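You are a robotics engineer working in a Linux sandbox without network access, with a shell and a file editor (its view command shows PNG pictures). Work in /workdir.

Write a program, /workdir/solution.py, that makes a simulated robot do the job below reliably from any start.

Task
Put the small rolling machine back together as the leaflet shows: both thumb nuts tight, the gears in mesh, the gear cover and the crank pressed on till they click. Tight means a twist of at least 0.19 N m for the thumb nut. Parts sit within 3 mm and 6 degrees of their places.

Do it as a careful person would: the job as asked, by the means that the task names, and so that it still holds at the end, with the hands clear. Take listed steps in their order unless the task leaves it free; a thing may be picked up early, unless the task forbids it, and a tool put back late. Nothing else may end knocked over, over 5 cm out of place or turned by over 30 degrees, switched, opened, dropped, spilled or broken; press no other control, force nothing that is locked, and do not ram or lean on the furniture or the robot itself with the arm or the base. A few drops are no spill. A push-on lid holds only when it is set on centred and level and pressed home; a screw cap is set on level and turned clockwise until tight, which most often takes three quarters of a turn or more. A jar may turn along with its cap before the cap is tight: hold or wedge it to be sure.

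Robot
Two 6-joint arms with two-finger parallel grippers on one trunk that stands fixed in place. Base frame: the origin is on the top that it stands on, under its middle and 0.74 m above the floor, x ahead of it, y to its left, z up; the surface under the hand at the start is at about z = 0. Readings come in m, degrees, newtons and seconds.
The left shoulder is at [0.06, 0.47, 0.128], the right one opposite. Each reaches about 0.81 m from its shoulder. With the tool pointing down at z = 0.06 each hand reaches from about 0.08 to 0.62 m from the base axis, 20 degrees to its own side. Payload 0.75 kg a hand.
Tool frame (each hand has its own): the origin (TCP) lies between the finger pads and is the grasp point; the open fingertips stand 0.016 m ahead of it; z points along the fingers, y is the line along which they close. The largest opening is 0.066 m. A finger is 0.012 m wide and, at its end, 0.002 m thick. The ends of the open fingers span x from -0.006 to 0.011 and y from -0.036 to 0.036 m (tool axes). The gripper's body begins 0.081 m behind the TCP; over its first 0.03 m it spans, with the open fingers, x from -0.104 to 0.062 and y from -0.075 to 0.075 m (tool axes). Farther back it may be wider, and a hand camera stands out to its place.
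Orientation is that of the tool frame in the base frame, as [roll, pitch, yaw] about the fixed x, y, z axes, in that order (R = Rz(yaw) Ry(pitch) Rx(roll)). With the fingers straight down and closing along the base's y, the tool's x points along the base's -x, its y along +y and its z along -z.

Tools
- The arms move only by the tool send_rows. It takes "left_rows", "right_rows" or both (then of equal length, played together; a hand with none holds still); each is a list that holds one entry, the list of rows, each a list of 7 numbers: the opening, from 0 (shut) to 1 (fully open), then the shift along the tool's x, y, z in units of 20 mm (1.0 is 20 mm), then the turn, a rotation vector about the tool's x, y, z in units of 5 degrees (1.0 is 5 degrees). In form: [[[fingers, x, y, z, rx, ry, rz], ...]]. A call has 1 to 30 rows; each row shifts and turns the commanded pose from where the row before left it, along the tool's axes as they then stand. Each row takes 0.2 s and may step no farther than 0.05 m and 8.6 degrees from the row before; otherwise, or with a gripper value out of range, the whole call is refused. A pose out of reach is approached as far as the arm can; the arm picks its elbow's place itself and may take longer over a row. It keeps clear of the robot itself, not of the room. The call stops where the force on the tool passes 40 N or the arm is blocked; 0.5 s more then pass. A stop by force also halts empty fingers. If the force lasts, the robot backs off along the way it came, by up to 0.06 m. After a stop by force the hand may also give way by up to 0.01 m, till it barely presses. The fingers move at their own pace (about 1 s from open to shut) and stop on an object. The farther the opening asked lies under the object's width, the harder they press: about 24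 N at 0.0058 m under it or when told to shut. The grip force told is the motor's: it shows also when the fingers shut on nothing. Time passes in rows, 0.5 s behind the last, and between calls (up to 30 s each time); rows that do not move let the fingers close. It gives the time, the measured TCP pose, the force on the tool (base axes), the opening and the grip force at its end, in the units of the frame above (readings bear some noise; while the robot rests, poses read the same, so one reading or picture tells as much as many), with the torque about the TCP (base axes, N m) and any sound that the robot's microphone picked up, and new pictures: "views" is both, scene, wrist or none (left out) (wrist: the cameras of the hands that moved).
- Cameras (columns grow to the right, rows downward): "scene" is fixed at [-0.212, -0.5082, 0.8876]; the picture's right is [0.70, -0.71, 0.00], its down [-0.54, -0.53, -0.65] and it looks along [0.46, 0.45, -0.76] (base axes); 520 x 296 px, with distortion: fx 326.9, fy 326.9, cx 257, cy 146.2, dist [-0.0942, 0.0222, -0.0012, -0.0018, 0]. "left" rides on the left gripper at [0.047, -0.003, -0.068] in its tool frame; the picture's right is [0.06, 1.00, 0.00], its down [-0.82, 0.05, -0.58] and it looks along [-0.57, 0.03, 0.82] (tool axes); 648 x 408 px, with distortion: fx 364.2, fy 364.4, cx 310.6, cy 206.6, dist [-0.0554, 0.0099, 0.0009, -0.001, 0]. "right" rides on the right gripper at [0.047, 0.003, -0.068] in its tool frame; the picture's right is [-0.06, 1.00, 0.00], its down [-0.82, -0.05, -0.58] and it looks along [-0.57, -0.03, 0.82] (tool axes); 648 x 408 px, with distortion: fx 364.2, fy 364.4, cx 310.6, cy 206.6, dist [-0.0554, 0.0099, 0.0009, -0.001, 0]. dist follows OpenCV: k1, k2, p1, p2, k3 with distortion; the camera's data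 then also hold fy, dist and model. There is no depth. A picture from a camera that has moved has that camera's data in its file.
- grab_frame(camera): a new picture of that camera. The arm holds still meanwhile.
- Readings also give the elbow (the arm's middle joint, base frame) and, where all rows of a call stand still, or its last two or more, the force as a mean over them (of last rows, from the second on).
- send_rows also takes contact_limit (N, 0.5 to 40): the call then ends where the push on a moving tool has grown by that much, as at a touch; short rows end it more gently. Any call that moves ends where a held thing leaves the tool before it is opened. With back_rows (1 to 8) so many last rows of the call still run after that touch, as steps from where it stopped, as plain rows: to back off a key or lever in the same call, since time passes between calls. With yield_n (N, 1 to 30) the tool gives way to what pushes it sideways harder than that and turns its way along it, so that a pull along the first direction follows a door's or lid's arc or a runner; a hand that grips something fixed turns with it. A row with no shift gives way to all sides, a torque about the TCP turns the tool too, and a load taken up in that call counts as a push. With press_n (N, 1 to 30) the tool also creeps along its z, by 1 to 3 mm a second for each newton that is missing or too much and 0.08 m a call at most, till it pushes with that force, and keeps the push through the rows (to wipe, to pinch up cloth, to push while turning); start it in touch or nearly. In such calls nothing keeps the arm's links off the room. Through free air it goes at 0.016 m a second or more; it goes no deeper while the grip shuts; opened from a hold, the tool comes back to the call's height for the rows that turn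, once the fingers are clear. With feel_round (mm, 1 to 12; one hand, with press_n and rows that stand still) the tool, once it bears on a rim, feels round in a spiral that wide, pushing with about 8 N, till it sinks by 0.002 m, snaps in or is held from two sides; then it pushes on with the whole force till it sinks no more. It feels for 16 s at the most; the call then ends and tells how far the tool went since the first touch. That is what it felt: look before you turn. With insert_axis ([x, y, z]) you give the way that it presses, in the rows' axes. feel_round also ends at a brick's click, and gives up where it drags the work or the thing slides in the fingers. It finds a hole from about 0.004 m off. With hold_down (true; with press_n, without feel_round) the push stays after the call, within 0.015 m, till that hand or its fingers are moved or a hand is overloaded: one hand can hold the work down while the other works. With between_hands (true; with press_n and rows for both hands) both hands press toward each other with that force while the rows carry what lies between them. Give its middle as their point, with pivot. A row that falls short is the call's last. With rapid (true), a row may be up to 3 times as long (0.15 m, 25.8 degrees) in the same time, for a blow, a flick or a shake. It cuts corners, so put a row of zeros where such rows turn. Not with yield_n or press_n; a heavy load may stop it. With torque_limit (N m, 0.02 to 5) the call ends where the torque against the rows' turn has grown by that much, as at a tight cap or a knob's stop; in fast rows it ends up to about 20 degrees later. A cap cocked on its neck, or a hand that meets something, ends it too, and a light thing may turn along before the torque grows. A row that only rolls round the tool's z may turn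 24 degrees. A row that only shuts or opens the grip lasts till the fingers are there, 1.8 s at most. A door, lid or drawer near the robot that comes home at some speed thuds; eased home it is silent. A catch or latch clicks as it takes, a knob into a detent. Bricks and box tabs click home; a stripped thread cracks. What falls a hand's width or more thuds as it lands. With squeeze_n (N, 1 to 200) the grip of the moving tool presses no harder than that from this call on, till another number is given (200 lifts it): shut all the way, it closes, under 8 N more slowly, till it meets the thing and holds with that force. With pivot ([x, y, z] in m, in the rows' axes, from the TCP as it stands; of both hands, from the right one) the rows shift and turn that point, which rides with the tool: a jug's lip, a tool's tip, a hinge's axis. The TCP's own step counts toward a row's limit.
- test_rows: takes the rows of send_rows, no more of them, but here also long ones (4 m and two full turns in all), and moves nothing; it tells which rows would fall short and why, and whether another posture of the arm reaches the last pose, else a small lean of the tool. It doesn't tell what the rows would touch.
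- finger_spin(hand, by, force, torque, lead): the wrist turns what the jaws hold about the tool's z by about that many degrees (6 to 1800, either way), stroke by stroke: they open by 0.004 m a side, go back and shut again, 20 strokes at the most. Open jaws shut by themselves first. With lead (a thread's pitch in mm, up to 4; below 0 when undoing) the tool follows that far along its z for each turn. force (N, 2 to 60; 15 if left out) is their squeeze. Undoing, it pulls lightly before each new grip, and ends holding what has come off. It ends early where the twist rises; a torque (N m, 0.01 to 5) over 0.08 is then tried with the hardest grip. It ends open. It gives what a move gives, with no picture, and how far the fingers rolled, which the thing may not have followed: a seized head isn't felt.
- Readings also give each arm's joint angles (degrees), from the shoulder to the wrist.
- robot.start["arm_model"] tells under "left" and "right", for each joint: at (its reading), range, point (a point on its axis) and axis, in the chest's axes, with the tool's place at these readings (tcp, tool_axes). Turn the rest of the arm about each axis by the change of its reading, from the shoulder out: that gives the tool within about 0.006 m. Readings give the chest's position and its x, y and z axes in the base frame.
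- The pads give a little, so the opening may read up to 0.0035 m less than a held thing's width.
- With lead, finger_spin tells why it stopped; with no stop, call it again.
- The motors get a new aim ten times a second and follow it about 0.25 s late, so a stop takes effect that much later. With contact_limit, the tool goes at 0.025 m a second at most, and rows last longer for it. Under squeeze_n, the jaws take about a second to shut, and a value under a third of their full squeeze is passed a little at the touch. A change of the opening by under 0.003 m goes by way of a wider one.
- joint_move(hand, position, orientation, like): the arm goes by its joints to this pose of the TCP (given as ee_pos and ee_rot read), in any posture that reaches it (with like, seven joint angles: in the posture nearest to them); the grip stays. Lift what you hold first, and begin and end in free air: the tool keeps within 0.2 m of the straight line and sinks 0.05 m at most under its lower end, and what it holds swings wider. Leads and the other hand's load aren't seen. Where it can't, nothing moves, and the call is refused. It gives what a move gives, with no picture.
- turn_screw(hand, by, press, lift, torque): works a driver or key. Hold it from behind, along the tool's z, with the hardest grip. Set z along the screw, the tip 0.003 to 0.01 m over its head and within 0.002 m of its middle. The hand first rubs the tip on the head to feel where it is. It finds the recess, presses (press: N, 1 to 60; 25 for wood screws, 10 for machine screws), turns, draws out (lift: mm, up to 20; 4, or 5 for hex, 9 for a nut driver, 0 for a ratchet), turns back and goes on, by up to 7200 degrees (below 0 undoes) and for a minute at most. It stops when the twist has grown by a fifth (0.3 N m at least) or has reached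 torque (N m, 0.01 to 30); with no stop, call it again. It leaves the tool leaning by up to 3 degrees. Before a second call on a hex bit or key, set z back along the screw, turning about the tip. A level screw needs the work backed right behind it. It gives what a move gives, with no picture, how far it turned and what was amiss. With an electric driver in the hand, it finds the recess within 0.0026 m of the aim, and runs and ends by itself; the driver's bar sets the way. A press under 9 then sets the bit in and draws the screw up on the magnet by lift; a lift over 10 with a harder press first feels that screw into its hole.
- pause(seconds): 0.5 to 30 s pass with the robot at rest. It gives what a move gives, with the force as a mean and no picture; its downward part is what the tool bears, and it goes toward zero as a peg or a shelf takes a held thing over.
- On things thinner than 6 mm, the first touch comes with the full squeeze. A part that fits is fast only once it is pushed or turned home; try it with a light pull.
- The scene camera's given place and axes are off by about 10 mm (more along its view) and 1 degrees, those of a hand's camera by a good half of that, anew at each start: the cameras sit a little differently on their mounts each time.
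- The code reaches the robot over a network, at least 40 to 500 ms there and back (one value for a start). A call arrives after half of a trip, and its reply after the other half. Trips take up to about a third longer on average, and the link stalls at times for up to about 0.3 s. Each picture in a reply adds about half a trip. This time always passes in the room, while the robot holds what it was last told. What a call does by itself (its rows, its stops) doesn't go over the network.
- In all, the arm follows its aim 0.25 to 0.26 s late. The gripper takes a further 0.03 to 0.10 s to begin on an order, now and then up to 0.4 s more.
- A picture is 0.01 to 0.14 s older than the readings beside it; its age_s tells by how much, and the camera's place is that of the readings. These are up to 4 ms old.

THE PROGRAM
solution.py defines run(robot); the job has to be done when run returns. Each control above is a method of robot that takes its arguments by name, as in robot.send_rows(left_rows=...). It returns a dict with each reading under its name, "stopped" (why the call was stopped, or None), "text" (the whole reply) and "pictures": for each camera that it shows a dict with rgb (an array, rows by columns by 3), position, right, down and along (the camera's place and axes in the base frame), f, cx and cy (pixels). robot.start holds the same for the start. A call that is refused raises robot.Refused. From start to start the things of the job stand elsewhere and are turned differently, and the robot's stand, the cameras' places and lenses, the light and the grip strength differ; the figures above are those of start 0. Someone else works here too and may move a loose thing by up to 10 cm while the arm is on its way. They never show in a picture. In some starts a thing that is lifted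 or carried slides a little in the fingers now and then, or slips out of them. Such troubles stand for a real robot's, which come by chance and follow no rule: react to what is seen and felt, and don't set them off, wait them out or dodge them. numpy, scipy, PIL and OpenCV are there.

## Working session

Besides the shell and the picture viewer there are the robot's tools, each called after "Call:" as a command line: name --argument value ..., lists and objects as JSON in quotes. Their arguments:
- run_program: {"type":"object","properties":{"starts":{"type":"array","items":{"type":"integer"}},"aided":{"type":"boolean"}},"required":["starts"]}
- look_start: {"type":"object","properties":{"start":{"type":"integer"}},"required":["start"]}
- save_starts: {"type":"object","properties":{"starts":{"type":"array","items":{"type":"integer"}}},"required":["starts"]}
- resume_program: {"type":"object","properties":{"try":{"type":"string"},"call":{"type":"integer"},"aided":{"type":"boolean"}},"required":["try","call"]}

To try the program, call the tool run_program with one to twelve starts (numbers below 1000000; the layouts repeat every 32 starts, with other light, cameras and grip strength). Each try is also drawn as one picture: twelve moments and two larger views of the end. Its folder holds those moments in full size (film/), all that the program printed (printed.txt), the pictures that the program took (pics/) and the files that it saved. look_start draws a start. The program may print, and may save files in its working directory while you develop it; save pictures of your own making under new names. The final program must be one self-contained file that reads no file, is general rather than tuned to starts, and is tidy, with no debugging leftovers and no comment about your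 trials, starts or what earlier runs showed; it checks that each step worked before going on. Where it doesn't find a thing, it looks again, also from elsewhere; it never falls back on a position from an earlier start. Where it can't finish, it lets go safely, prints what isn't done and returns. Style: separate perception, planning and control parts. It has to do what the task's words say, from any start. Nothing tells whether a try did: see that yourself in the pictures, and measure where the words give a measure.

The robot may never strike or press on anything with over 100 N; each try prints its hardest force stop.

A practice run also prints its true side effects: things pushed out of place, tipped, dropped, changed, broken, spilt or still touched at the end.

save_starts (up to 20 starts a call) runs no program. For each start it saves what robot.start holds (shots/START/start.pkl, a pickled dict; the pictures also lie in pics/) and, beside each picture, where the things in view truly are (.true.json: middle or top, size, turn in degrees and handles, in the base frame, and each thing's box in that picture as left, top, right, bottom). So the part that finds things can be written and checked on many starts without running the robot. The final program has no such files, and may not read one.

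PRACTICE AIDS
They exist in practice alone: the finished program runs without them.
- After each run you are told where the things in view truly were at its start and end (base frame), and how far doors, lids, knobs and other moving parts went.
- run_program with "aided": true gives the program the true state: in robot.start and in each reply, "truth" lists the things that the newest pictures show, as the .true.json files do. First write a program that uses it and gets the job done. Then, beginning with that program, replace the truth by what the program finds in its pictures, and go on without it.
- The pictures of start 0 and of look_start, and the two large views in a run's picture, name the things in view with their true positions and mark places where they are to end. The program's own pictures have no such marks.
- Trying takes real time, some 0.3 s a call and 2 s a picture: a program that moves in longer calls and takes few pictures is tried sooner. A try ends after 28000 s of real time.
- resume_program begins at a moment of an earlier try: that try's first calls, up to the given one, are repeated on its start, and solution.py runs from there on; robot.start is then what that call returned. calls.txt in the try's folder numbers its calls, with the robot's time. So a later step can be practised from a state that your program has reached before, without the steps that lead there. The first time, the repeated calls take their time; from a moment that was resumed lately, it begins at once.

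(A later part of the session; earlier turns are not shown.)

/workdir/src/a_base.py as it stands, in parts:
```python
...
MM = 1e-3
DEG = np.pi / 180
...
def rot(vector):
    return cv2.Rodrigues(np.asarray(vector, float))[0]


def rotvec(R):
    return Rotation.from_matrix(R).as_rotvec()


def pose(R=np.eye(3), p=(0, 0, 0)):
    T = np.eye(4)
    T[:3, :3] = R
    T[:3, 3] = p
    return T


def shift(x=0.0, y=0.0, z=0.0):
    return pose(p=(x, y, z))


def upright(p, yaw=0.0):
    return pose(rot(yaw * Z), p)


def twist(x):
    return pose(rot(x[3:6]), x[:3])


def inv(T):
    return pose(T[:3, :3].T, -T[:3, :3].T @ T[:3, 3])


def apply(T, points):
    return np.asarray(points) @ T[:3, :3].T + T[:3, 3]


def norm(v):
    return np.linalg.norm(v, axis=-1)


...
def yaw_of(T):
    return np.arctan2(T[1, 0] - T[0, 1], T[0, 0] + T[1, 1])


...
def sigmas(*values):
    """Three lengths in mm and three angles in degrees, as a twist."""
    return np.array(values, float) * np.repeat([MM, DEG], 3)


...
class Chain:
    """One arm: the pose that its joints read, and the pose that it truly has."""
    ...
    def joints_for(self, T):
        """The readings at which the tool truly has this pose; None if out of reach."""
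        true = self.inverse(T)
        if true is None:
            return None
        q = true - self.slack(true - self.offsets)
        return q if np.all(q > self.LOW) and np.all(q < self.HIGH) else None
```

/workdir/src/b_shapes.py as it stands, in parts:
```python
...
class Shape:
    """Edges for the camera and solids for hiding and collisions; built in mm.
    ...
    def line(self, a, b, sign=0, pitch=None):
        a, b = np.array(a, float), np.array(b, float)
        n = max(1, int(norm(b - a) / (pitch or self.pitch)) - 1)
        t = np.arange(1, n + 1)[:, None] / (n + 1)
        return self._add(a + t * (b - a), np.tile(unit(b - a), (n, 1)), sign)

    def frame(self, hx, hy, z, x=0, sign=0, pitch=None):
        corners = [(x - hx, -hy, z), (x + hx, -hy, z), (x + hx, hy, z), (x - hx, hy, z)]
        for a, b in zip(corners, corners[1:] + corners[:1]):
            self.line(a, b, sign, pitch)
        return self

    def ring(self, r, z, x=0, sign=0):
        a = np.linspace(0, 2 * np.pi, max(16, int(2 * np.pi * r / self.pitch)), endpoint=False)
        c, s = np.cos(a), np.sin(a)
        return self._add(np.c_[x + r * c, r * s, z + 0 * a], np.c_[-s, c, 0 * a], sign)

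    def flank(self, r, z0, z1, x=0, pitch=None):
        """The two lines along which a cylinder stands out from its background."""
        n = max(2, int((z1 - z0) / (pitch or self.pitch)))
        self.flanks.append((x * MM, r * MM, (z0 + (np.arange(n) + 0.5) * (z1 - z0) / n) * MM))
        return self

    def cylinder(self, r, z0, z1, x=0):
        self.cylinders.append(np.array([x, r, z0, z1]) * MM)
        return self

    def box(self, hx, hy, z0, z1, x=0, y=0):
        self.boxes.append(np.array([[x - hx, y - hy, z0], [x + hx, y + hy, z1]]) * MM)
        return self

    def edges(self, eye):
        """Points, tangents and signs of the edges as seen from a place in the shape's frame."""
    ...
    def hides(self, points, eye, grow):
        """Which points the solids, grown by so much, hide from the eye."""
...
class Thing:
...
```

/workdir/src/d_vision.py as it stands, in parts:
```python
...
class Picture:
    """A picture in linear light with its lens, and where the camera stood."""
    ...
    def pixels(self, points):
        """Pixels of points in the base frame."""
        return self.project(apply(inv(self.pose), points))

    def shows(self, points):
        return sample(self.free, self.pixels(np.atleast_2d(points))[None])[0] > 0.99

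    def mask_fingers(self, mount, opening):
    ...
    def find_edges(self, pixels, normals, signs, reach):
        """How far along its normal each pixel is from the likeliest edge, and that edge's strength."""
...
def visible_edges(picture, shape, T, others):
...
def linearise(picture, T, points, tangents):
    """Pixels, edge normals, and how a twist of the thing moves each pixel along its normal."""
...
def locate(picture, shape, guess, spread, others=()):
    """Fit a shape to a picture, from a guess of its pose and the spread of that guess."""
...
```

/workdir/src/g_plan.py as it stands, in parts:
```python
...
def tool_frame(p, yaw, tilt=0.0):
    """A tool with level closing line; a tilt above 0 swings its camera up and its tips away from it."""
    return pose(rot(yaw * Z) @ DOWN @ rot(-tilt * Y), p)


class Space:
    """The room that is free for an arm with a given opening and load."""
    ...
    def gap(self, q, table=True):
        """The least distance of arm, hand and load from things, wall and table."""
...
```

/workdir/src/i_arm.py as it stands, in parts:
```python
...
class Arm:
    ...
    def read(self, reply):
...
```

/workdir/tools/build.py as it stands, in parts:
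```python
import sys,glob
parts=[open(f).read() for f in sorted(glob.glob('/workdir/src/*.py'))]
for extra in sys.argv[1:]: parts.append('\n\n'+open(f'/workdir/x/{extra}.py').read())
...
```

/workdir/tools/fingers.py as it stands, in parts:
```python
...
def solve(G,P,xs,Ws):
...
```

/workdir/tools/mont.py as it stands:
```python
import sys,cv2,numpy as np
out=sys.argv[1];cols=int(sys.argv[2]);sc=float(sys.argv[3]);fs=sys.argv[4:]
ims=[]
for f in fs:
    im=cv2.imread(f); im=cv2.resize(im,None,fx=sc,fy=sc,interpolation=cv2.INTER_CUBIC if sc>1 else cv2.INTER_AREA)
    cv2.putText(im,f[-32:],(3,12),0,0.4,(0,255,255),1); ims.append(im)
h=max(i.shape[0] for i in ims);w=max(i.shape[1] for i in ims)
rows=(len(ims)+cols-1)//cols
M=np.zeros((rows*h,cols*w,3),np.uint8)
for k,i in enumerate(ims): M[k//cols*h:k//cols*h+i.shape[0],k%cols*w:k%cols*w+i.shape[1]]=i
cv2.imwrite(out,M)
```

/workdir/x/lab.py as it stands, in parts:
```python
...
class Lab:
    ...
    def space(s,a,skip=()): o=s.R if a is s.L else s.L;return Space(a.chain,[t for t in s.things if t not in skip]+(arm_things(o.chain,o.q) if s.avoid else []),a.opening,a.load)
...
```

```bash
cd /workdir; cat > tools/ld.py <<'E'
import glob,pickle,sys,time,json
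exec(''.join(open(f).read() for f in sorted(glob.glob('/workdir/src/*.py'))))
np.set_printoptions(precision=2,suppress=True,linewidth=200)
def six(D): return np.r_[D[:3,3]/MM,rotvec(D[:3,:3])/DEG]
def pic(s):
    p=Picture(s['data']);p.pose=s['pose'];p.joints=s['q'];p.mask_fingers(inv(s['tool'])@s['pose'],s['opening']);return p
def draw(p,items,sc=3,half=None,centre=None,others=(),gain=1):
    im=cv2.resize(np.clip(p.rgb[:,:,::-1].astype(float)*gain,0,255).astype(np.uint8),None,fx=sc,fy=sc,interpolation=cv2.INTER_CUBIC);allp=[]
    for k,(sh,T) in enumerate(items):
        pts=visible_edges(p,sh,T,others)[0]
        if not len(pts): continue
        u=p.pixels(apply(T,pts));ok=p.shows(apply(T,pts));allp.append(u[ok])
        for a in u[ok]: cv2.circle(im,tuple(((a+.5)*sc*8-4).astype(int)),8,[(0,0,255),(0,255,0),(255,0,255),(0,255,255)][k%4],-1,cv2.LINE_AA,3)
    if half:
        c=np.array(centre) if centre is not None else (np.vstack(allp).mean(0) if sum(map(len,allp)) else p.centre);c=(c*sc).astype(int);h=int(half*sc)
        im=np.pad(im,((h,h),(h,h),(0,0)))[c[1]:c[1]+2*h,c[0]:c[0]+2*h]
    return im
def sheet(ims,cols,out):
    h=max(i.shape[0] for i in ims);w=max(i.shape[1] for i in ims);ims=[np.pad(i,((0,h-i.shape[0]),(0,w-i.shape[1]),(0,0))) for i in ims]
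    while len(ims)%cols: ims.append(ims[0]*0)
    cv2.imwrite(out,np.vstack([np.hstack(ims[i:i+cols]) for i in range(0,len(ims),cols)]))
def label(im,t): im=np.ascontiguousarray(im);cv2.putText(im,t,(3,13),0,.45,(0,255,255),1);return im
def dims(build,x0,pics,T0,sig=(2,2,.2,.1,.1,.01),psig=.7,cam=(.4,.4,.4,.1,.1,.1)):
    x=np.array(x0,float);n=len(x);m=len(pics);g=np.zeros(6);c=np.zeros((m,6))
    P=np.r_[np.broadcast_to(psig,n),sigmas(*sig),np.tile(sigmas(*cam),m)]
    f=[locate(p,build(*x),T0,np.diag(sigmas(*sig))) for p in pics];T0=max(f,key=lambda a:a.support*min(a.count,60)).pose
    for it,reach in enumerate((5,4,3,3,2,2,2,1.5,1.5)):
        H=np.diag(P**-2.);b=-np.r_[x-x0,g,c.ravel()]/P**2;sh=build(*x);res=[]
        for i,p in enumerate(pics):
            T=T0@twist(g+c[i]);eye=apply(inv(T),p.pose[:3,3]);pts,tan,sg=sh.edges(eye);ok=~sh.hides(pts,eye,-.35*MM)&p.shows(apply(T,pts))
            if ok.sum()<5: continue
            u,nr,J=linearise(p,T,pts[ok],tan[ok]);off,st=p.find_edges(u,nr,sg[ok],np.full(len(u),float(reach)));A=np.zeros((len(u),len(P)))
            for k in range(n):
                for e in(1e-3,-1e-3):
                    p2=build(*(x+np.eye(n)[k]*e)).edges(eye)[0]
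                    if len(p2)==len(pts): A[:,k]=(J[:,:3]*(p2-pts)[ok]).sum(1)/e;break
            A[:,n:n+6]=J;A[:,n+6+6*i:n+12+6*i]=J;w=st**2/(st**2+14**2)/.3**2/(1+(off/(.5*reach))**2)**2
            H+=A.T@(A*w[:,None]);b+=A.T@(w*off);res.append(np.mean((abs(off)<.9)*np.minimum(st/16,1)))
        d=np.linalg.solve(H,b);x=x+d[:n];g=g+d[n:n+6];c=c+d[n+6:].reshape(m,6)
    print('x',x,'sd',np.sqrt(np.diag(np.linalg.inv(H)))[:n],'sup',np.array(res),'pose',six(T0@twist(g)))
    return build(*x),[T0@twist(g+c[i]) for i in range(m)]
E
python - <<'E'
s=open('/workdir/src/b_shapes.py').read()
s=s.replace('''    def frame(self, hx, hy, z, x=0, sign=0, pitch=None):
        corners = [(x - hx, -hy, z), (x + hx, -hy, z), (x + hx, hy, z), (x - hx, hy, z)]''','''    def frame(self, hx, hy, z, x=0, sign=0, pitch=None):
        corners = [(x - hx, -hy, z), (x + hx, -hy, z), (x + hx, hy, z), (x - hx, hy, z)]''')
open('/workdir/src/b_shapes.py','w').write(s)
E
cat > tools/d1.py <<'E'
exec(open('/workdir/tools/ld.py').read())
S=pickle.load(open('runs/010_start0/shots.pkl','rb'));P=lambda *i:[pic(S[k]) for k in i];ims=[]
def show(r,ps,half=55,sc=3): ims.extend(draw(p,[(r[0],T)],sc*55/half,half) for p,T in list(zip(ps,r[1]))[:2])
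b=lambda r,h,z:Shape('',1).ring(r,14).ring(h,14,0,1).ring(r,z).cylinder(r,z,14)
ps=P(6,7,9);show(dims(b,[10,4.3,6],ps,shift(.212,.051,0)),ps)
b=lambda r,h,r2,z:Shape('',1).ring(r,17).ring(h,17,0,1).ring(r2,z).cylinder(r2,z,16.5)
ps=P(10,11,12,13);show(dims(b,[11.7,3.2,12,7],ps,shift(.283,.043,0)),ps)
def b(h,r0,w0,r1,w1,r2,w2):
    s=Shape('',.8).ring(h,10,0,1)
    for k in range(10):
        R=rot(k*np.pi/5*Z)
        for e in(-1,1): s.line(R@[r0,e*w0,10],R@[r1,e*w1,10],0,1.1).line(R@[r1,e*w1,10],R@[r2,e*w2,10],0,1.1)
    return s
ps=P(14,15,16);show(dims(b,[4.3,9.7,1.9,12.5,1.6,15,.6],ps,upright([.404,.074,0],48*DEG),(2,2,.2,.1,.1,12),[.5,.01,.5,.01,.5,.01,.5]),ps)
def b(r,z,w,t,kx,kr,kz):
    s=Shape('',1.2).ring(r,z).cylinder(r,0,z).cylinder(kr,t,36,kx).flank(kr,t+2,kz,kx,2).ring(kr,kz,kx)
    return s.line([10,w,t],[kx-8,w,t]).line([10,-w,t],[kx-8,-w,t]).line([kx+7,-w,t],[kx+7,w,t])
ps=P(18,19,20,22,23);show(dims(b,[8.5,17,7,4,66,8,33],ps,upright([.407,.241,0],-120*DEG)@shift(-.033),(3,3,.2,.1,.1,2),[1,2,1,1,2,1,2]),ps,80)
for L,xy,i in((168,(.32,.36),(21,22,24)),(152,(.314,.301),(23,24,22))):
    b=lambda r,z,rt,rs,r2:Shape('',1.2).ring(r,z).ring(rt,L).flank(rs,126,L-2,0,2).cylinder(4,0,L-1.5).flank(r2,20,118,0,5).cylinder(12.5,12,z-.5)
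    ps=P(*i);show(dims(b,[12,121,2.5,4,12.5],ps,shift(*xy,.009),(2,2,.4,.3,.3,.01),[.5,2,.5,.3,.3]),ps,110)
b=lambda r,h,r2:Shape('',1.).ring(r,110).ring(h,110,0,1).flank(r2,3,108,0,4).cylinder(5.8,0,109.8)
ps=P(25,26);show(dims(b,[6,3.4,6],ps,shift(.308,.241,.02),(2,2,.4,1,1,.01)),ps,70)
def b(x,y):
    s=Shape('',1.5).frame(x,y,120).box(x,y,0,120)
    for a,c in itertools.product((-x,x),(-y,y)): s.line([a,c,16],[a,c,119],0,5)
    return s
ps=P(27,28);show(dims(b,[3,10],ps,upright([.25,.367,.006],-96*DEG),(2,2,.4,1,1,2)),ps,80)
sheet(ims,4,'v/a.png')
E
python tools/d1.py
```

```text
x [10.43  4.35  6.28] sd [0.03 0.02 0.06] sup [0.96 0.93 0.98] pose [211.69  49.82   0.21   0.21   0.01   0.  ]
x [12.44  3.54 12.74  7.41] sd [0.03 0.02 0.04 0.05] sup [0.73 0.95 0.94 0.97] pose [283.13  41.34   0.15   0.33  -0.16   0.  ]
x [ 4.42  9.7   1.7  12.5   1.62 15.    0.82] sd [0.02 0.01 0.29 0.01 0.29 0.01 0.29] sup [0.89 0.99 0.97] pose [403.85  69.87   0.2    0.03  -0.04  47.41]
x [ 8.78 17.86  6.68  4.   65.35  8.77 34.45] sd [0.02 0.37 0.02 0.4  0.12 0.02 0.39] sup [0.87 0.84 0.42 0.89 0.88] pose [ 424.86  264.52    0.01    0.03    0.03 -120.31]
x [ 12.   119.96   2.49   3.99  12.52] sd [0.05 0.21 0.02 0.02 0.06] sup [0.91 0.78 0.95] pose [322.09 357.28  10.56  -0.21  -0.08  -0.  ]
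x [ 12.12 119.6    2.51   4.03  12.51] sd [0.04 0.11 0.02 0.02 0.04] sup [0.77 0.92 0.85] pose [315.93 297.36  10.26  -0.14  -0.15   0.  ]
x [6.45 3.64 6.53] sd [0.03 0.03 0.03] sup [0.93 0.96] pose [308.99 237.76  20.58   0.11  -0.19  -0.  ]
x [ 2.56 10.09] sd [0.02 0.04] sup [0.95 0.93] pose [252.47 364.85   6.03   0.29   0.2  -95.26]
```

View /workdir/v/a.png

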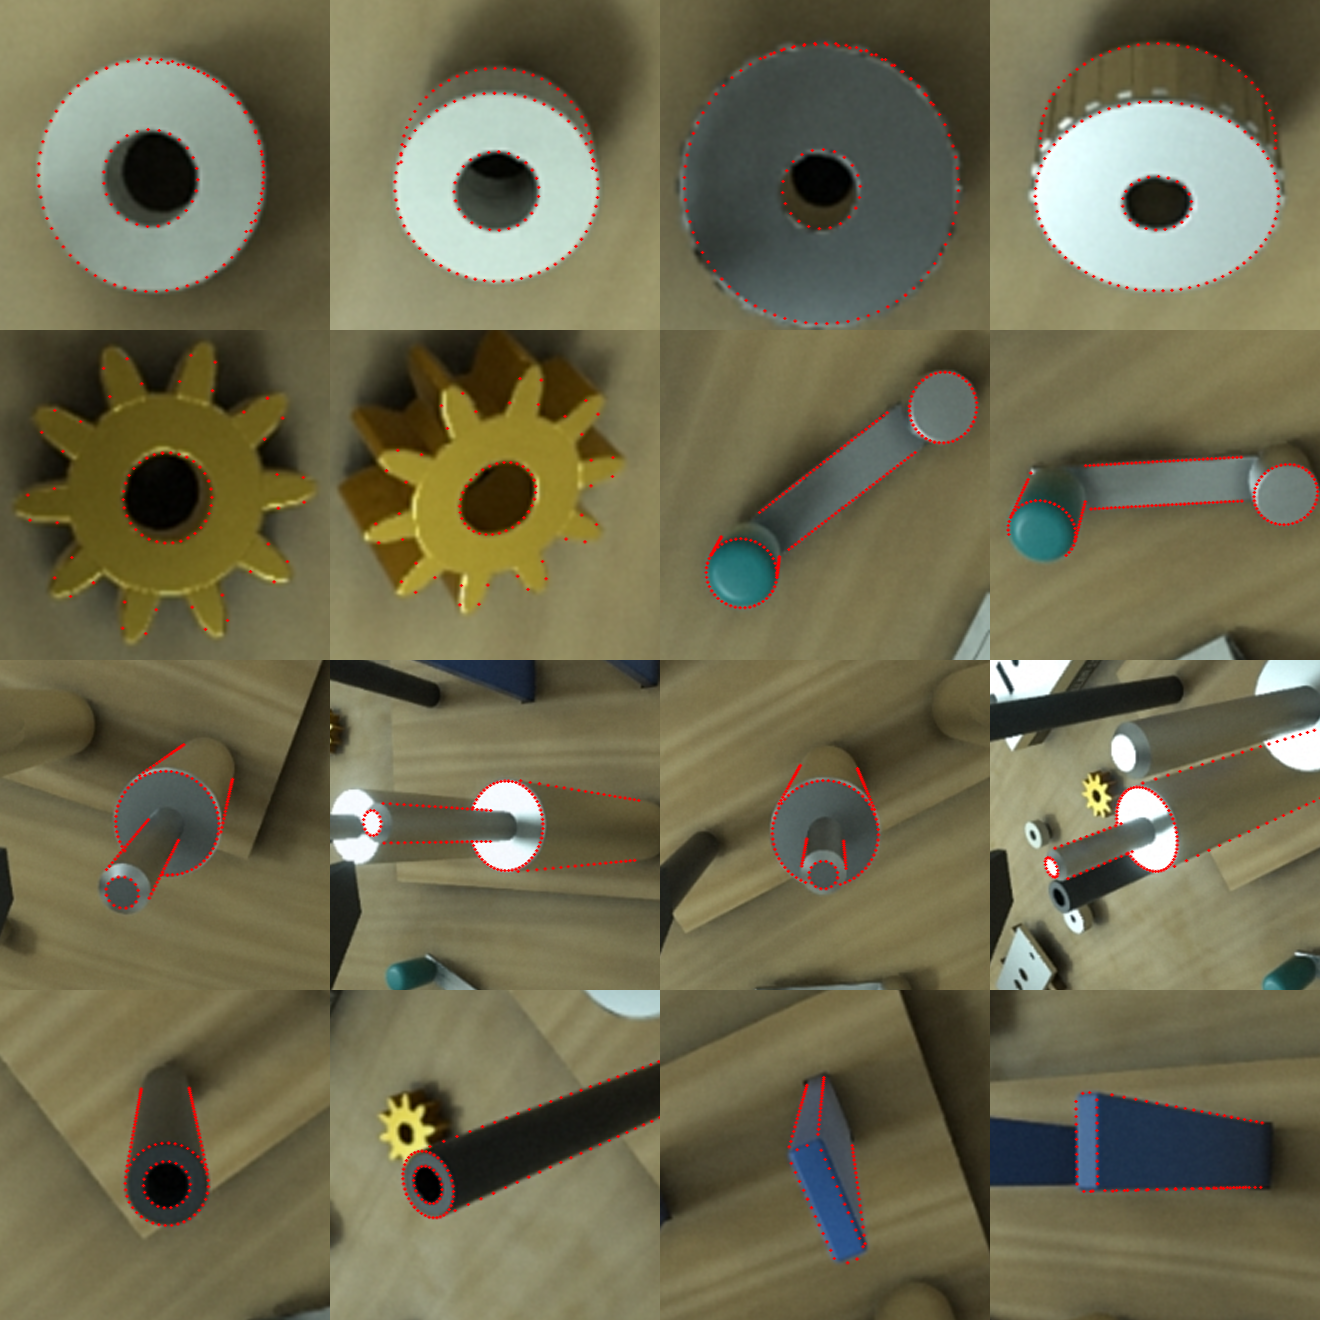

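```bash
cd /workdir; cat > src/c_kit.py <<'E'


# The kit, in mm.  Each part has its origin in its lowest face and z up; the
# machine's frame is that of the housing, with x toward the long roller.
DECK, ROD_TOP, PLATE_SEAT = 26, 156, 136
ROD_X, SLOT_X, ROLLER_X = 54, 32, 13
STUB, BARREL_TOP = 11, 120.5
TOOTH = 36 * DEG


def housing_shape():
    shape = Shape("end housing", 2.0).frame(66, 33, DECK, pitch=4).box(66, 33, 0, DECK)
    shape.ring(6.45, DECK, ROLLER_X, 1).ring(4.4, DECK, -ROLLER_X, 1)
    for side in (-1, 1):
        shape.frame(3.4, 10.45, DECK, side * SLOT_X, 1, 3).cylinder(3, DECK, ROD_TOP, side * ROD_X)
        shape.flank(2.95, DECK + 8, 138, side * ROD_X, 5).ring(2.5, ROD_TOP, side * ROD_X)
    return shape


def roller_shape(name, length):
    shape = Shape(name).cylinder(4, 0, length - 1.5).cylinder(12.5, STUB + 0.5, BARREL_TOP - 0.5)
    shape.ring(12.05, BARREL_TOP).ring(12.5, STUB + 0.5).flank(12.5, STUB + 3, BARREL_TOP - 2, pitch=4)
    return shape.ring(2.5, length).flank(4, BARREL_TOP + 2, length - 2, pitch=2)


def wiper_shape():
    shape = Shape("blue wiper").box(2.55, 10.05, 0, 120).frame(2.55, 10.05, 120).frame(2.55, 10.05, 0)
    for x, y in itertools.product((-2.55, 2.55), (-10.05, 10.05)):
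        shape.line((x, y, 0), (x, y, 120), pitch=4)
    return shape


def plate_shape():
    shape = Shape("side plate").box(66, 27, 0, 6).frame(66, 27, 6, pitch=3.5)
    for side in (-1, 1):
        shape.ring(7.4, 6, side * ROLLER_X).ring(3.6, 6, side * ROD_X)
    return shape


def gear_shape():
    shape = Shape("brass gear", 1.1).ring(4.4, 10, sign=1).cylinder(14.5, 0, 10)
    for k, side in itertools.product(range(10), (-1, 1)):
        a, b, c = np.array([[9.7, side * 1.7, 10], [12.5, side * 1.62, 10], [15, side * 0.8, 10]]) @ rot(-k * TOOTH * Z)
        shape.line(a, b, pitch=0.9).line(b, c, pitch=0.8)
    return shape


def cover_shape():
    shape = Shape("gear cover", 1.3).box(34, 21, 0, 26).frame(34, 21, 26, pitch=2.5)
    return shape.ring(4.8, 26, ROLLER_X, 1).ring(4.8, 26, -ROLLER_X, 1)


def crank_shape():
    shape = Shape("crank", 1.3).cylinder(8.7, 0, 17.9).ring(8.78, 17.9).flank(8.78, 4, 17)
    shape.cylinder(8.7, 4, 35, 65.4).ring(8.7, 34.4, 65.4).flank(8.77, 7, 33, 65.4, 2).box(32, 6.6, 0, 4, 40)
    return shape.line((8, 6.7, 4), (58, 6.7, 4), pitch=2).line((8, -6.7, 4), (58, -6.7, 4), pitch=2)


HOUSING, WIPER, PLATE = housing_shape(), wiper_shape(), plate_shape()
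GEAR, COVER, CRANK = gear_shape(), cover_shape(), crank_shape()
LONG_ROLLER, SHORT_ROLLER = roller_shape("long roller", 168), roller_shape("short roller", 152)
TUBE = Shape("spacer tube", 1.2).cylinder(6.4, 0, 110).ring(6.45, 110).ring(3.64, 110, sign=1).ring(6.5, 0)
TUBE.flank(6.5, 2, 108, pitch=4)
BUSH = Shape("nylon bush", 1.3).cylinder(10.4, 6.2, 14).cylinder(7, 0, 6.2).ring(10.43, 14).ring(10.43, 6.25)
BUSH.ring(4.35, 14, sign=1)
NUT = Shape("thumb nut", 1.3).cylinder(12.6, 7.4, 16.6).cylinder(7, 0, 7.4).ring(12.44, 17).ring(12.74, 7.4)
NUT.ring(3.54, 17, sign=1)

RACK = Shape("rack").box(90, 65, 0, 20)
MAST = Shape("mast").cylinder(48, 0, 110).cylinder(40, 110, 450, -25)
FOOT = Shape("foot of an arm").cylinder(105, 0, 22).cylinder(65, 22, 55)
ARM_LINK = Shape("link of an arm").cylinder(55, -30, 330)
ARM_HAND = Shape("other hand").box(105, 90, -215, -60, -15).box(45, 75, -60, 25)
LEAFLET = Shape("leaflet")
for rise in range(0, 265, 53):
    LEAFLET.box(12, 215, rise, rise + 53, 0.45 * (rise + 26))


@dataclass(frozen=True)
class Handling:
    """How a part is gripped and set in; lengths in mm."""
    width: float             # between the fingers
    tips: float              # height of the fingertips on the part
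    turns: tuple = ()        # the tool's yaws on the part; any if none is given
    period: float = 0        # turns of the part by this change nothing; 0 for a round one
    lift: float = 30         # straight up from where it waits


HALF_TURN = (0, np.pi)
HANDLING = {
    LONG_ROLLER: Handling(25, 97), SHORT_ROLLER: Handling(25, 97),
    WIPER: Handling(20, 96, HALF_TURN, np.pi), TUBE: Handling(12, 86, lift=36),
    PLATE: Handling(54, -5, HALF_TURN, np.pi), BUSH: Handling(20, 7.7), NUT: Handling(24, 7.5),
    GEAR: Handling(28.5, 2.3, tuple(np.arange(10) * TOOTH), TOOTH),
    COVER: Handling(42, 9, HALF_TURN, np.pi), CRANK: Handling(16.8, 4, HALF_TURN, 2 * np.pi),
}


@dataclass(frozen=True)
class Step:
    """Where a part goes in the machine; lengths in mm."""
    shape: Shape
    x: float
    seat: float              # height of its foot in the end
    mouth: float             # height of its foot where it first has to find its way in
    start: float             # height of its foot from which it comes straight down


STEPS = [
    Step(LONG_ROLLER, ROLLER_X, DECK - STUB, DECK, DECK), Step(SHORT_ROLLER, -ROLLER_X, DECK - STUB, DECK, DECK),
    Step(WIPER, SLOT_X, 14, DECK, DECK), Step(WIPER, -SLOT_X, 14, DECK, DECK),
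    Step(TUBE, ROD_X, DECK, ROD_TOP, ROD_TOP), Step(TUBE, -ROD_X, DECK, ROD_TOP, ROD_TOP),
    Step(PLATE, 0, PLATE_SEAT, ROD_TOP, 183),
    Step(BUSH, ROLLER_X, PLATE_SEAT, 183, 183), Step(BUSH, -ROLLER_X, PLATE_SEAT, 167, 167),
    Step(NUT, ROD_X, 142, ROD_TOP, ROD_TOP), Step(NUT, -ROD_X, 142, ROD_TOP, ROD_TOP),
    Step(GEAR, ROLLER_X, 150, 183, 183), Step(GEAR, -ROLLER_X, 150, 167, 167),
    Step(COVER, 0, 142, 160, 183), Step(CRANK, ROLLER_X, 170, 183, 183),
]
E
cat > src/h_grasp.py <<'E'


# ---------------------------------------------------------------------------
# Planning: grips that suit both where a part waits and where it goes
# ---------------------------------------------------------------------------

PAD = np.array([1.0, 0.0, 9.0]) * MM
TIP_ENDS = np.array([[-5, 0, 16], [9.5, 0, 16]]) * MM
TILTS = np.array([0, 12, -12, 24, -24, 36, -36, 48]) * DEG
SPARE = 12 * MM


def grip_on(shape, turn, tilt):
    """The tool's pose in a part's frame."""
    T = tool_frame((0, 0, 0), turn, tilt) @ pose(p=-PAD)
    return shift(z=HANDLING[shape].tips * MM - apply(T, TIP_ENDS)[:, 2].min()) @ T


def column_cost(space, T, heights, wanted):
    """The cost of moving the tool straight up and down through these heights over a pose."""
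    joints = [space.chain.joints_for(shift(z=h) @ T) for h in heights]
    if any(q is None for q in joints) or np.abs(joints[0] - joints[-1]).max() > 70 * DEG:
        return np.inf
    least = np.inf
    for q in joints:
        least = min(least, space.gap(q, table=False))
        if least < 0.5 * MM:
            return np.inf
    return max(map(strain, joints)) + 3 * max(0, 1 - least / wanted) ** 2


def pick_heights(shape):
    handling = HANDLING[shape]
    clear = shape.corners[:, 2].max() - handling.tips * MM + 14 * MM
    return 0, 0.5 * clear, max(clear, handling.lift * MM)


def pick_options(space, part, tilt):
    """(cost, turn) of the ways to take a part with the tool so tilted, the best first."""
    turns = HANDLING[part.shape].turns or np.arange(24) * np.pi / 12
    costs = [column_cost(space, part.pose @ grip_on(part.shape, turn, tilt), pick_heights(part.shape), 10 * MM)
             for turn in turns]
    return sorted((cost, turn) for cost, turn in zip(costs, turns) if cost < np.inf)


def place_options(space, place, shape, grip, rise):
    """(cost, pose) of the part in its place, in all its like-looking turns, the best first."""
    period = HANDLING[shape].period or np.pi / 12
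    poses = [place @ upright((0, 0, 0), k * period) for k in range(round(2 * np.pi / period))]
    costs = [column_cost(space, T @ grip, (0, 0.5 * rise, rise), 6 * MM) for T in poses]
    return sorted(((cost, T) for cost, T in zip(costs, poses) if cost < np.inf), key=lambda option: option[0])


def plan_grip(space, part, place, rise, tilts=TILTS):
    """(cost, grip) of the best grip for carrying a part to a place; None if there is none."""
    best = None
    for tilt in tilts:
        if best and best[0] < 2 * abs(tilt):
            break
        options = pick_options(space, part, tilt)
        for cost, turn in options[:2 if HANDLING[part.shape].period > TOOTH else 1]:
            grip = grip_on(part.shape, turn, tilt)
            places = place_options(space, place, part.shape, grip, rise)
            if places and (not best or cost + places[0][0] + 2 * abs(tilt) < best[0]):
                best = cost + places[0][0] + 2 * abs(tilt), grip
    return best
E
cat > tools/feas.py <<'E'
exec(open('/workdir/tools/ld.py').read())
SH={s.name:s for s in HANDLING}|{HOUSING.name:HOUSING}
def world(s):
    T=json.load(open(f'shots/{s}/pics/000_scene.true.json'))['things']
    for f in('left','right'):
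        for t in json.load(open(f'shots/{s}/pics/000_{f}.true.json'))['things']:
            if not any(u['name']==t['name'] and u['centre']==t['centre'] for u in T): T.append(t)
    th=[Thing(SH[t['name']],upright([*t['centre'][:2],t['foot_top_z'][0]],t['yaw']*DEG)@shift(-.0327*(t['name']=='crank'))) for t in T if t['name'] in SH]
    inr=[t for t in th if t.shape in(LONG_ROLLER,SHORT_ROLLER,WIPER,TUBE)]
    c=np.mean([t.pose[:3,3] for t in inr],0)*[1,1,0]
    return th+[Thing(RACK,upright(c,yaw_of(inr[0].pose))),Thing(MAST,np.eye(4)),Thing(FOOT,shift(.06,.47)),Thing(FOOT,shift(.06,-.47)),Thing(LEAFLET,shift(.47,.108))]
if __name__=='__main__':
  for s in range(int(sys.argv[1]),int(sys.argv[2])):
    th=world(s);H=[t for t in th if t.shape is HOUSING][0];done=[];o=[];t0=time.time();ch=[Chain('left',[.06,.47,.128]),Chain('right',[.06,-.47,.128])]
    for st in STEPS:
        ps=[t for t in th if t.shape is st.shape and t not in done];place=H.pose@shift(st.x*MM,0,st.seat*MM)
        if not ps: o.append('  ?  ');continue
        p=ps[0];r=None;others=[t for t in th if t is not p];rise=(st.start-st.seat+8)*MM
        for c in ch:
            sp=Space(c,others,HANDLING[st.shape].width*MM+SPARE*.7);r=plan_grip(sp,p,place,rise,TILTS if st.shape is not NUT else [0])
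            if r: o.append(f"{'LR'[c.sign<0]}{np.arcsin(-r[1][2,0]*-1)/DEG:+3.0f}{'*' if r[0]>2 else ' '}");break
        if not r:
            pk=[any(pick_options(Space(c,others,HANDLING[st.shape].width*MM+SPARE*.7),p,t) for t in TILTS) for c in ch]
            pl=[any(place_options(Space(c,others,HANDLING[st.shape].width*MM+SPARE*.7),place,st.shape,grip_on(st.shape,0,t),rise) for t in (TILTS if st.shape is not NUT else [0])) for c in ch]
            o.append(''.join(a if k else '.' for a,k in zip('lr',pk))+'>'+''.join(a if k else '.' for a,k in zip('lr',pl)))
        p.pose=place;done.append(p)
    print(f'{s:2d} r={norm(H.pose[:2,3]-[.06,.47]):.2f}',*o,f'{time.time()-t0:.0f}s',flush=True)
E
(python tools/feas.py 0 16 > v/f0.txt &  python tools/feas.py 16 32 > v/f1.txt; wait); cat v/f0.txt v/f1.txt
```

```text
 0 r=0.31 L +0  L+12  L +0  L+12  L+12  L+12  L-12  L+12  L+24  lr>.. L +0  L+24  L +0  R-36  l.>lr 3s
 1 r=0.46 L +0  L +0  L-12  L+12  L+12  L +0  L-24  L+24  L+12  R +0  l.>l. L+12  L-12  R-12  L+12  3s
 2 r=0.37 L +0  L+12  L+12  L-24  L +0  L+36* L +0  L+24  L+12  lr>l. lr>l. L+24    ?   R+24* ..>lr 3s
 3 r=0.29 L +0  L +0  L +0  L+24  L +0  L-24  .r>l. L+36  L+12  L +0  lr>.. L +0  L-12  L+12  L +0  3s
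 4 r=0.39 L +0  L +0  L +0  L +0  L +0  L +0  L-12    ?     ?   .r>l. .r>l. L +0    ?   L-12  L +0  1s
 5 r=0.38 L+24  L +0  L+24  L +0  L +0  L +0  L +0  L+36* L+12  L +0  L +0  L +0  L +0  R-24  L +0  3s
 6 r=0.41 L +0  L +0  L +0  L +0  L +0  L +0  L-36  R+36* L+12  L +0  lr>l. ..>lr L +0  R-36  L +0  3s
 7 r=0.41 L +0  L +0  L +0  L-24  L +0  L+24  L +0  ..>lr L+36  lr>l. lr>l. L +0  L +0  L-48* L-12  4s
 8 r=0.37 L +0  L +0  L-24  L+12  L +0  L +0  L +0  R+36  L +0  lr>l. lr>l. R-36    ?   .r>l. ..>l. 3s
 9 r=0.33 L +0  L +0  L-12  L+12  L+12  L+12  R-24  L-12    ?   L +0  lr>.. L+12  L +0  R-24  L +0  2s
10 r=0.48 L +0  L +0  L +0  L +0  L+12  L +0  R-24  L-12  R+24* lr>lr lr>l. L-36  L+24  R +0  L+12  3s
11 r=0.43 L +0  L +0  L +0  L +0  L +0  L +0  L +0  L+12  L-12  L +0  .r>l. ..>l. ..>l. L +0  L +0  2s
12 r=0.17 L+36* L+36  L+24  l.>.. L+24  L-48* L+36* L+36  L+36* lr>.. lr>.. L+36  l.>l. L-48* L+36  6s
13 r=0.45 L +0  L +0  L +0  L +0  L +0  L +0  .r>lr R+36  ..>lr L +0  .r>l. L+12  L +0  R-36  ..>lr 4s
14 r=0.46 L+24  L+12  L+24* L+12  L +0  L +0  ..>lr R+24  L+24  lr>l. R +0  ..>lr L +0  L-48* ..>lr 3s
15 r=0.30 L +0  L +0  L +0  L +0  L +0  L +0  L-12  L+12  L+24  lr>l. lr>l. L +0  L +0  .r>l. L +0  3s
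16 r=0.45 L +0  L +0  L +0  L+12  L +0  L+12  L-24  L+24  L+24  lr>l. L +0  L-12  L-36* R+12  L-12  2s
17 r=0.38 L +0  L +0  L +0  L +0  L +0  L +0  L-12  L+12  L+12  L +0  L +0  L-24  L-36  R-36  L +0  2s
18 r=0.49 L +0  L +0  L +0  L-12  L+12* L +0  .r>l. L +0  L+36  lr>l. L +0* L +0  L +0  L-24  L +0  3s
19 r=0.39 L +0  L +0  L +0  L+12  L +0  L+24  L +0  L+12  L+12  lr>l. L +0  L-36  L +0  L +0  L+24  2s
20 r=0.42 L +0  L +0  L +0  L+24  L +0  L +0  L-24  L-36    ?   lr>l. R +0  L+12  R-24  R-24  L +0  2s
21 r=0.48 L +0  L +0  L+12  L +0  L+12* L +0  L-12  L+12  L+24  R +0  .r>l. L +0  L +0  R-12  L +0  3s
22 r=0.51 L +0  L+12  L-24  L+36* L +0  L+24* ..>lr L +0  L-12  .r>l. R +0  L-36  ..>lr R-12  L-12  3s
23 r=0.42 L +0  L +0  L+24  L-12  L +0  L +0  L-12  L+12  L+36  L +0    ?   L+12  R+36    ?     ?   3s
24 r=0.52 L +0  L +0  L +0  L +0  L +0  L+24* L-24  L +0  L-12  R +0  .r>.r L+12  L-24  R +0  L +0  3s
25 r=0.43 L +0  L +0  L +0  L +0  L +0  L +0  L-24  L-36* ..>lr L +0  L +0  L +0  L+24  L-12  L +0  3s
26 r=0.22 L+12  L+24  L+12  L+24  L+12  L+36* L+24  L+36  .r>l. .r>.. lr>.. L+24  L+24  L+24  ..>l. 4s
27 r=0.30 L +0  L +0  L +0  L +0  L+24  L +0  ..>l. L+12  L+24  .r>l. L +0  L +0  L-24  .r>l. ..>l. 3s
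28 r=0.40   ?   L +0  L +0  L +0  L +0  L +0  L +0  L+24  L-36* .r>l. L +0  L-24  L+36* R-36  L+12  2s
29 r=0.44 L +0  L +0  L +0  L+12  L +0  L +0  L-36  ..>lr L-24  L +0  L +0  L-12  L +0  R-36  L +0  3s
30 r=0.33 L +0  L +0  L-12  L-24  L +0  L+24  L +0  L+12    ?   lr>l. lr>l. L +0  L-24  L +0  ..>l. 2s
31 r=0.39 L +0  L +0  L-24  L+24  L +0  L-24  L-12  L-48*   ?   lr>l. L +0  L+24  L-36* .r>l. L +0  3s
```

```bash
cd /workdir; python - <<'E'
import json,glob,collections,numpy as np
C=collections.defaultdict(dict)
for s in range(32):
    for f in glob.glob(f'shots/{s}/pics/*.true.json'):
        for t in json.load(open(f))['things']: C[t['name']][s]=t
print({k:len(v) for k,v in C.items()})
for k in C:
    if 'leaflet' in k: print(k,[(s,t['centre'][:2],t['yaw']) for s,t in C[k].items()],list(C[k].values())[0]['size'])
E
python tools/mont.py v/a.png 4 0.6 shots/{0,1,2,3,6,8,12,13,14,26,27,30}/pics/000_left.png
```

```text
{'end housing': 32, 'long roller': 31, 'short roller': 32, 'side plate': 32, 'blue wiper': 32, 'spacer tube': 32, 'nylon bush': 31, 'brass gear': 32, 'thumb nut': 32, 'gear cover': 31, 'crank': 31, 'clear barrel': 4, 'pine rest': 4, 'rolling machine leaflet': 1, 'pine parts block': 1, 'knurled head': 1, 'teal end cap': 1, 'extruder leaflet': 1}
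rolling machine leaflet [(4, [0.567, 0.108], -91.0)] [0.42, 0.193, 0.265]
extruder leaflet [(30, [0.514, -0.6], -90.0)] [0.42, 0.193, 0.265]
```

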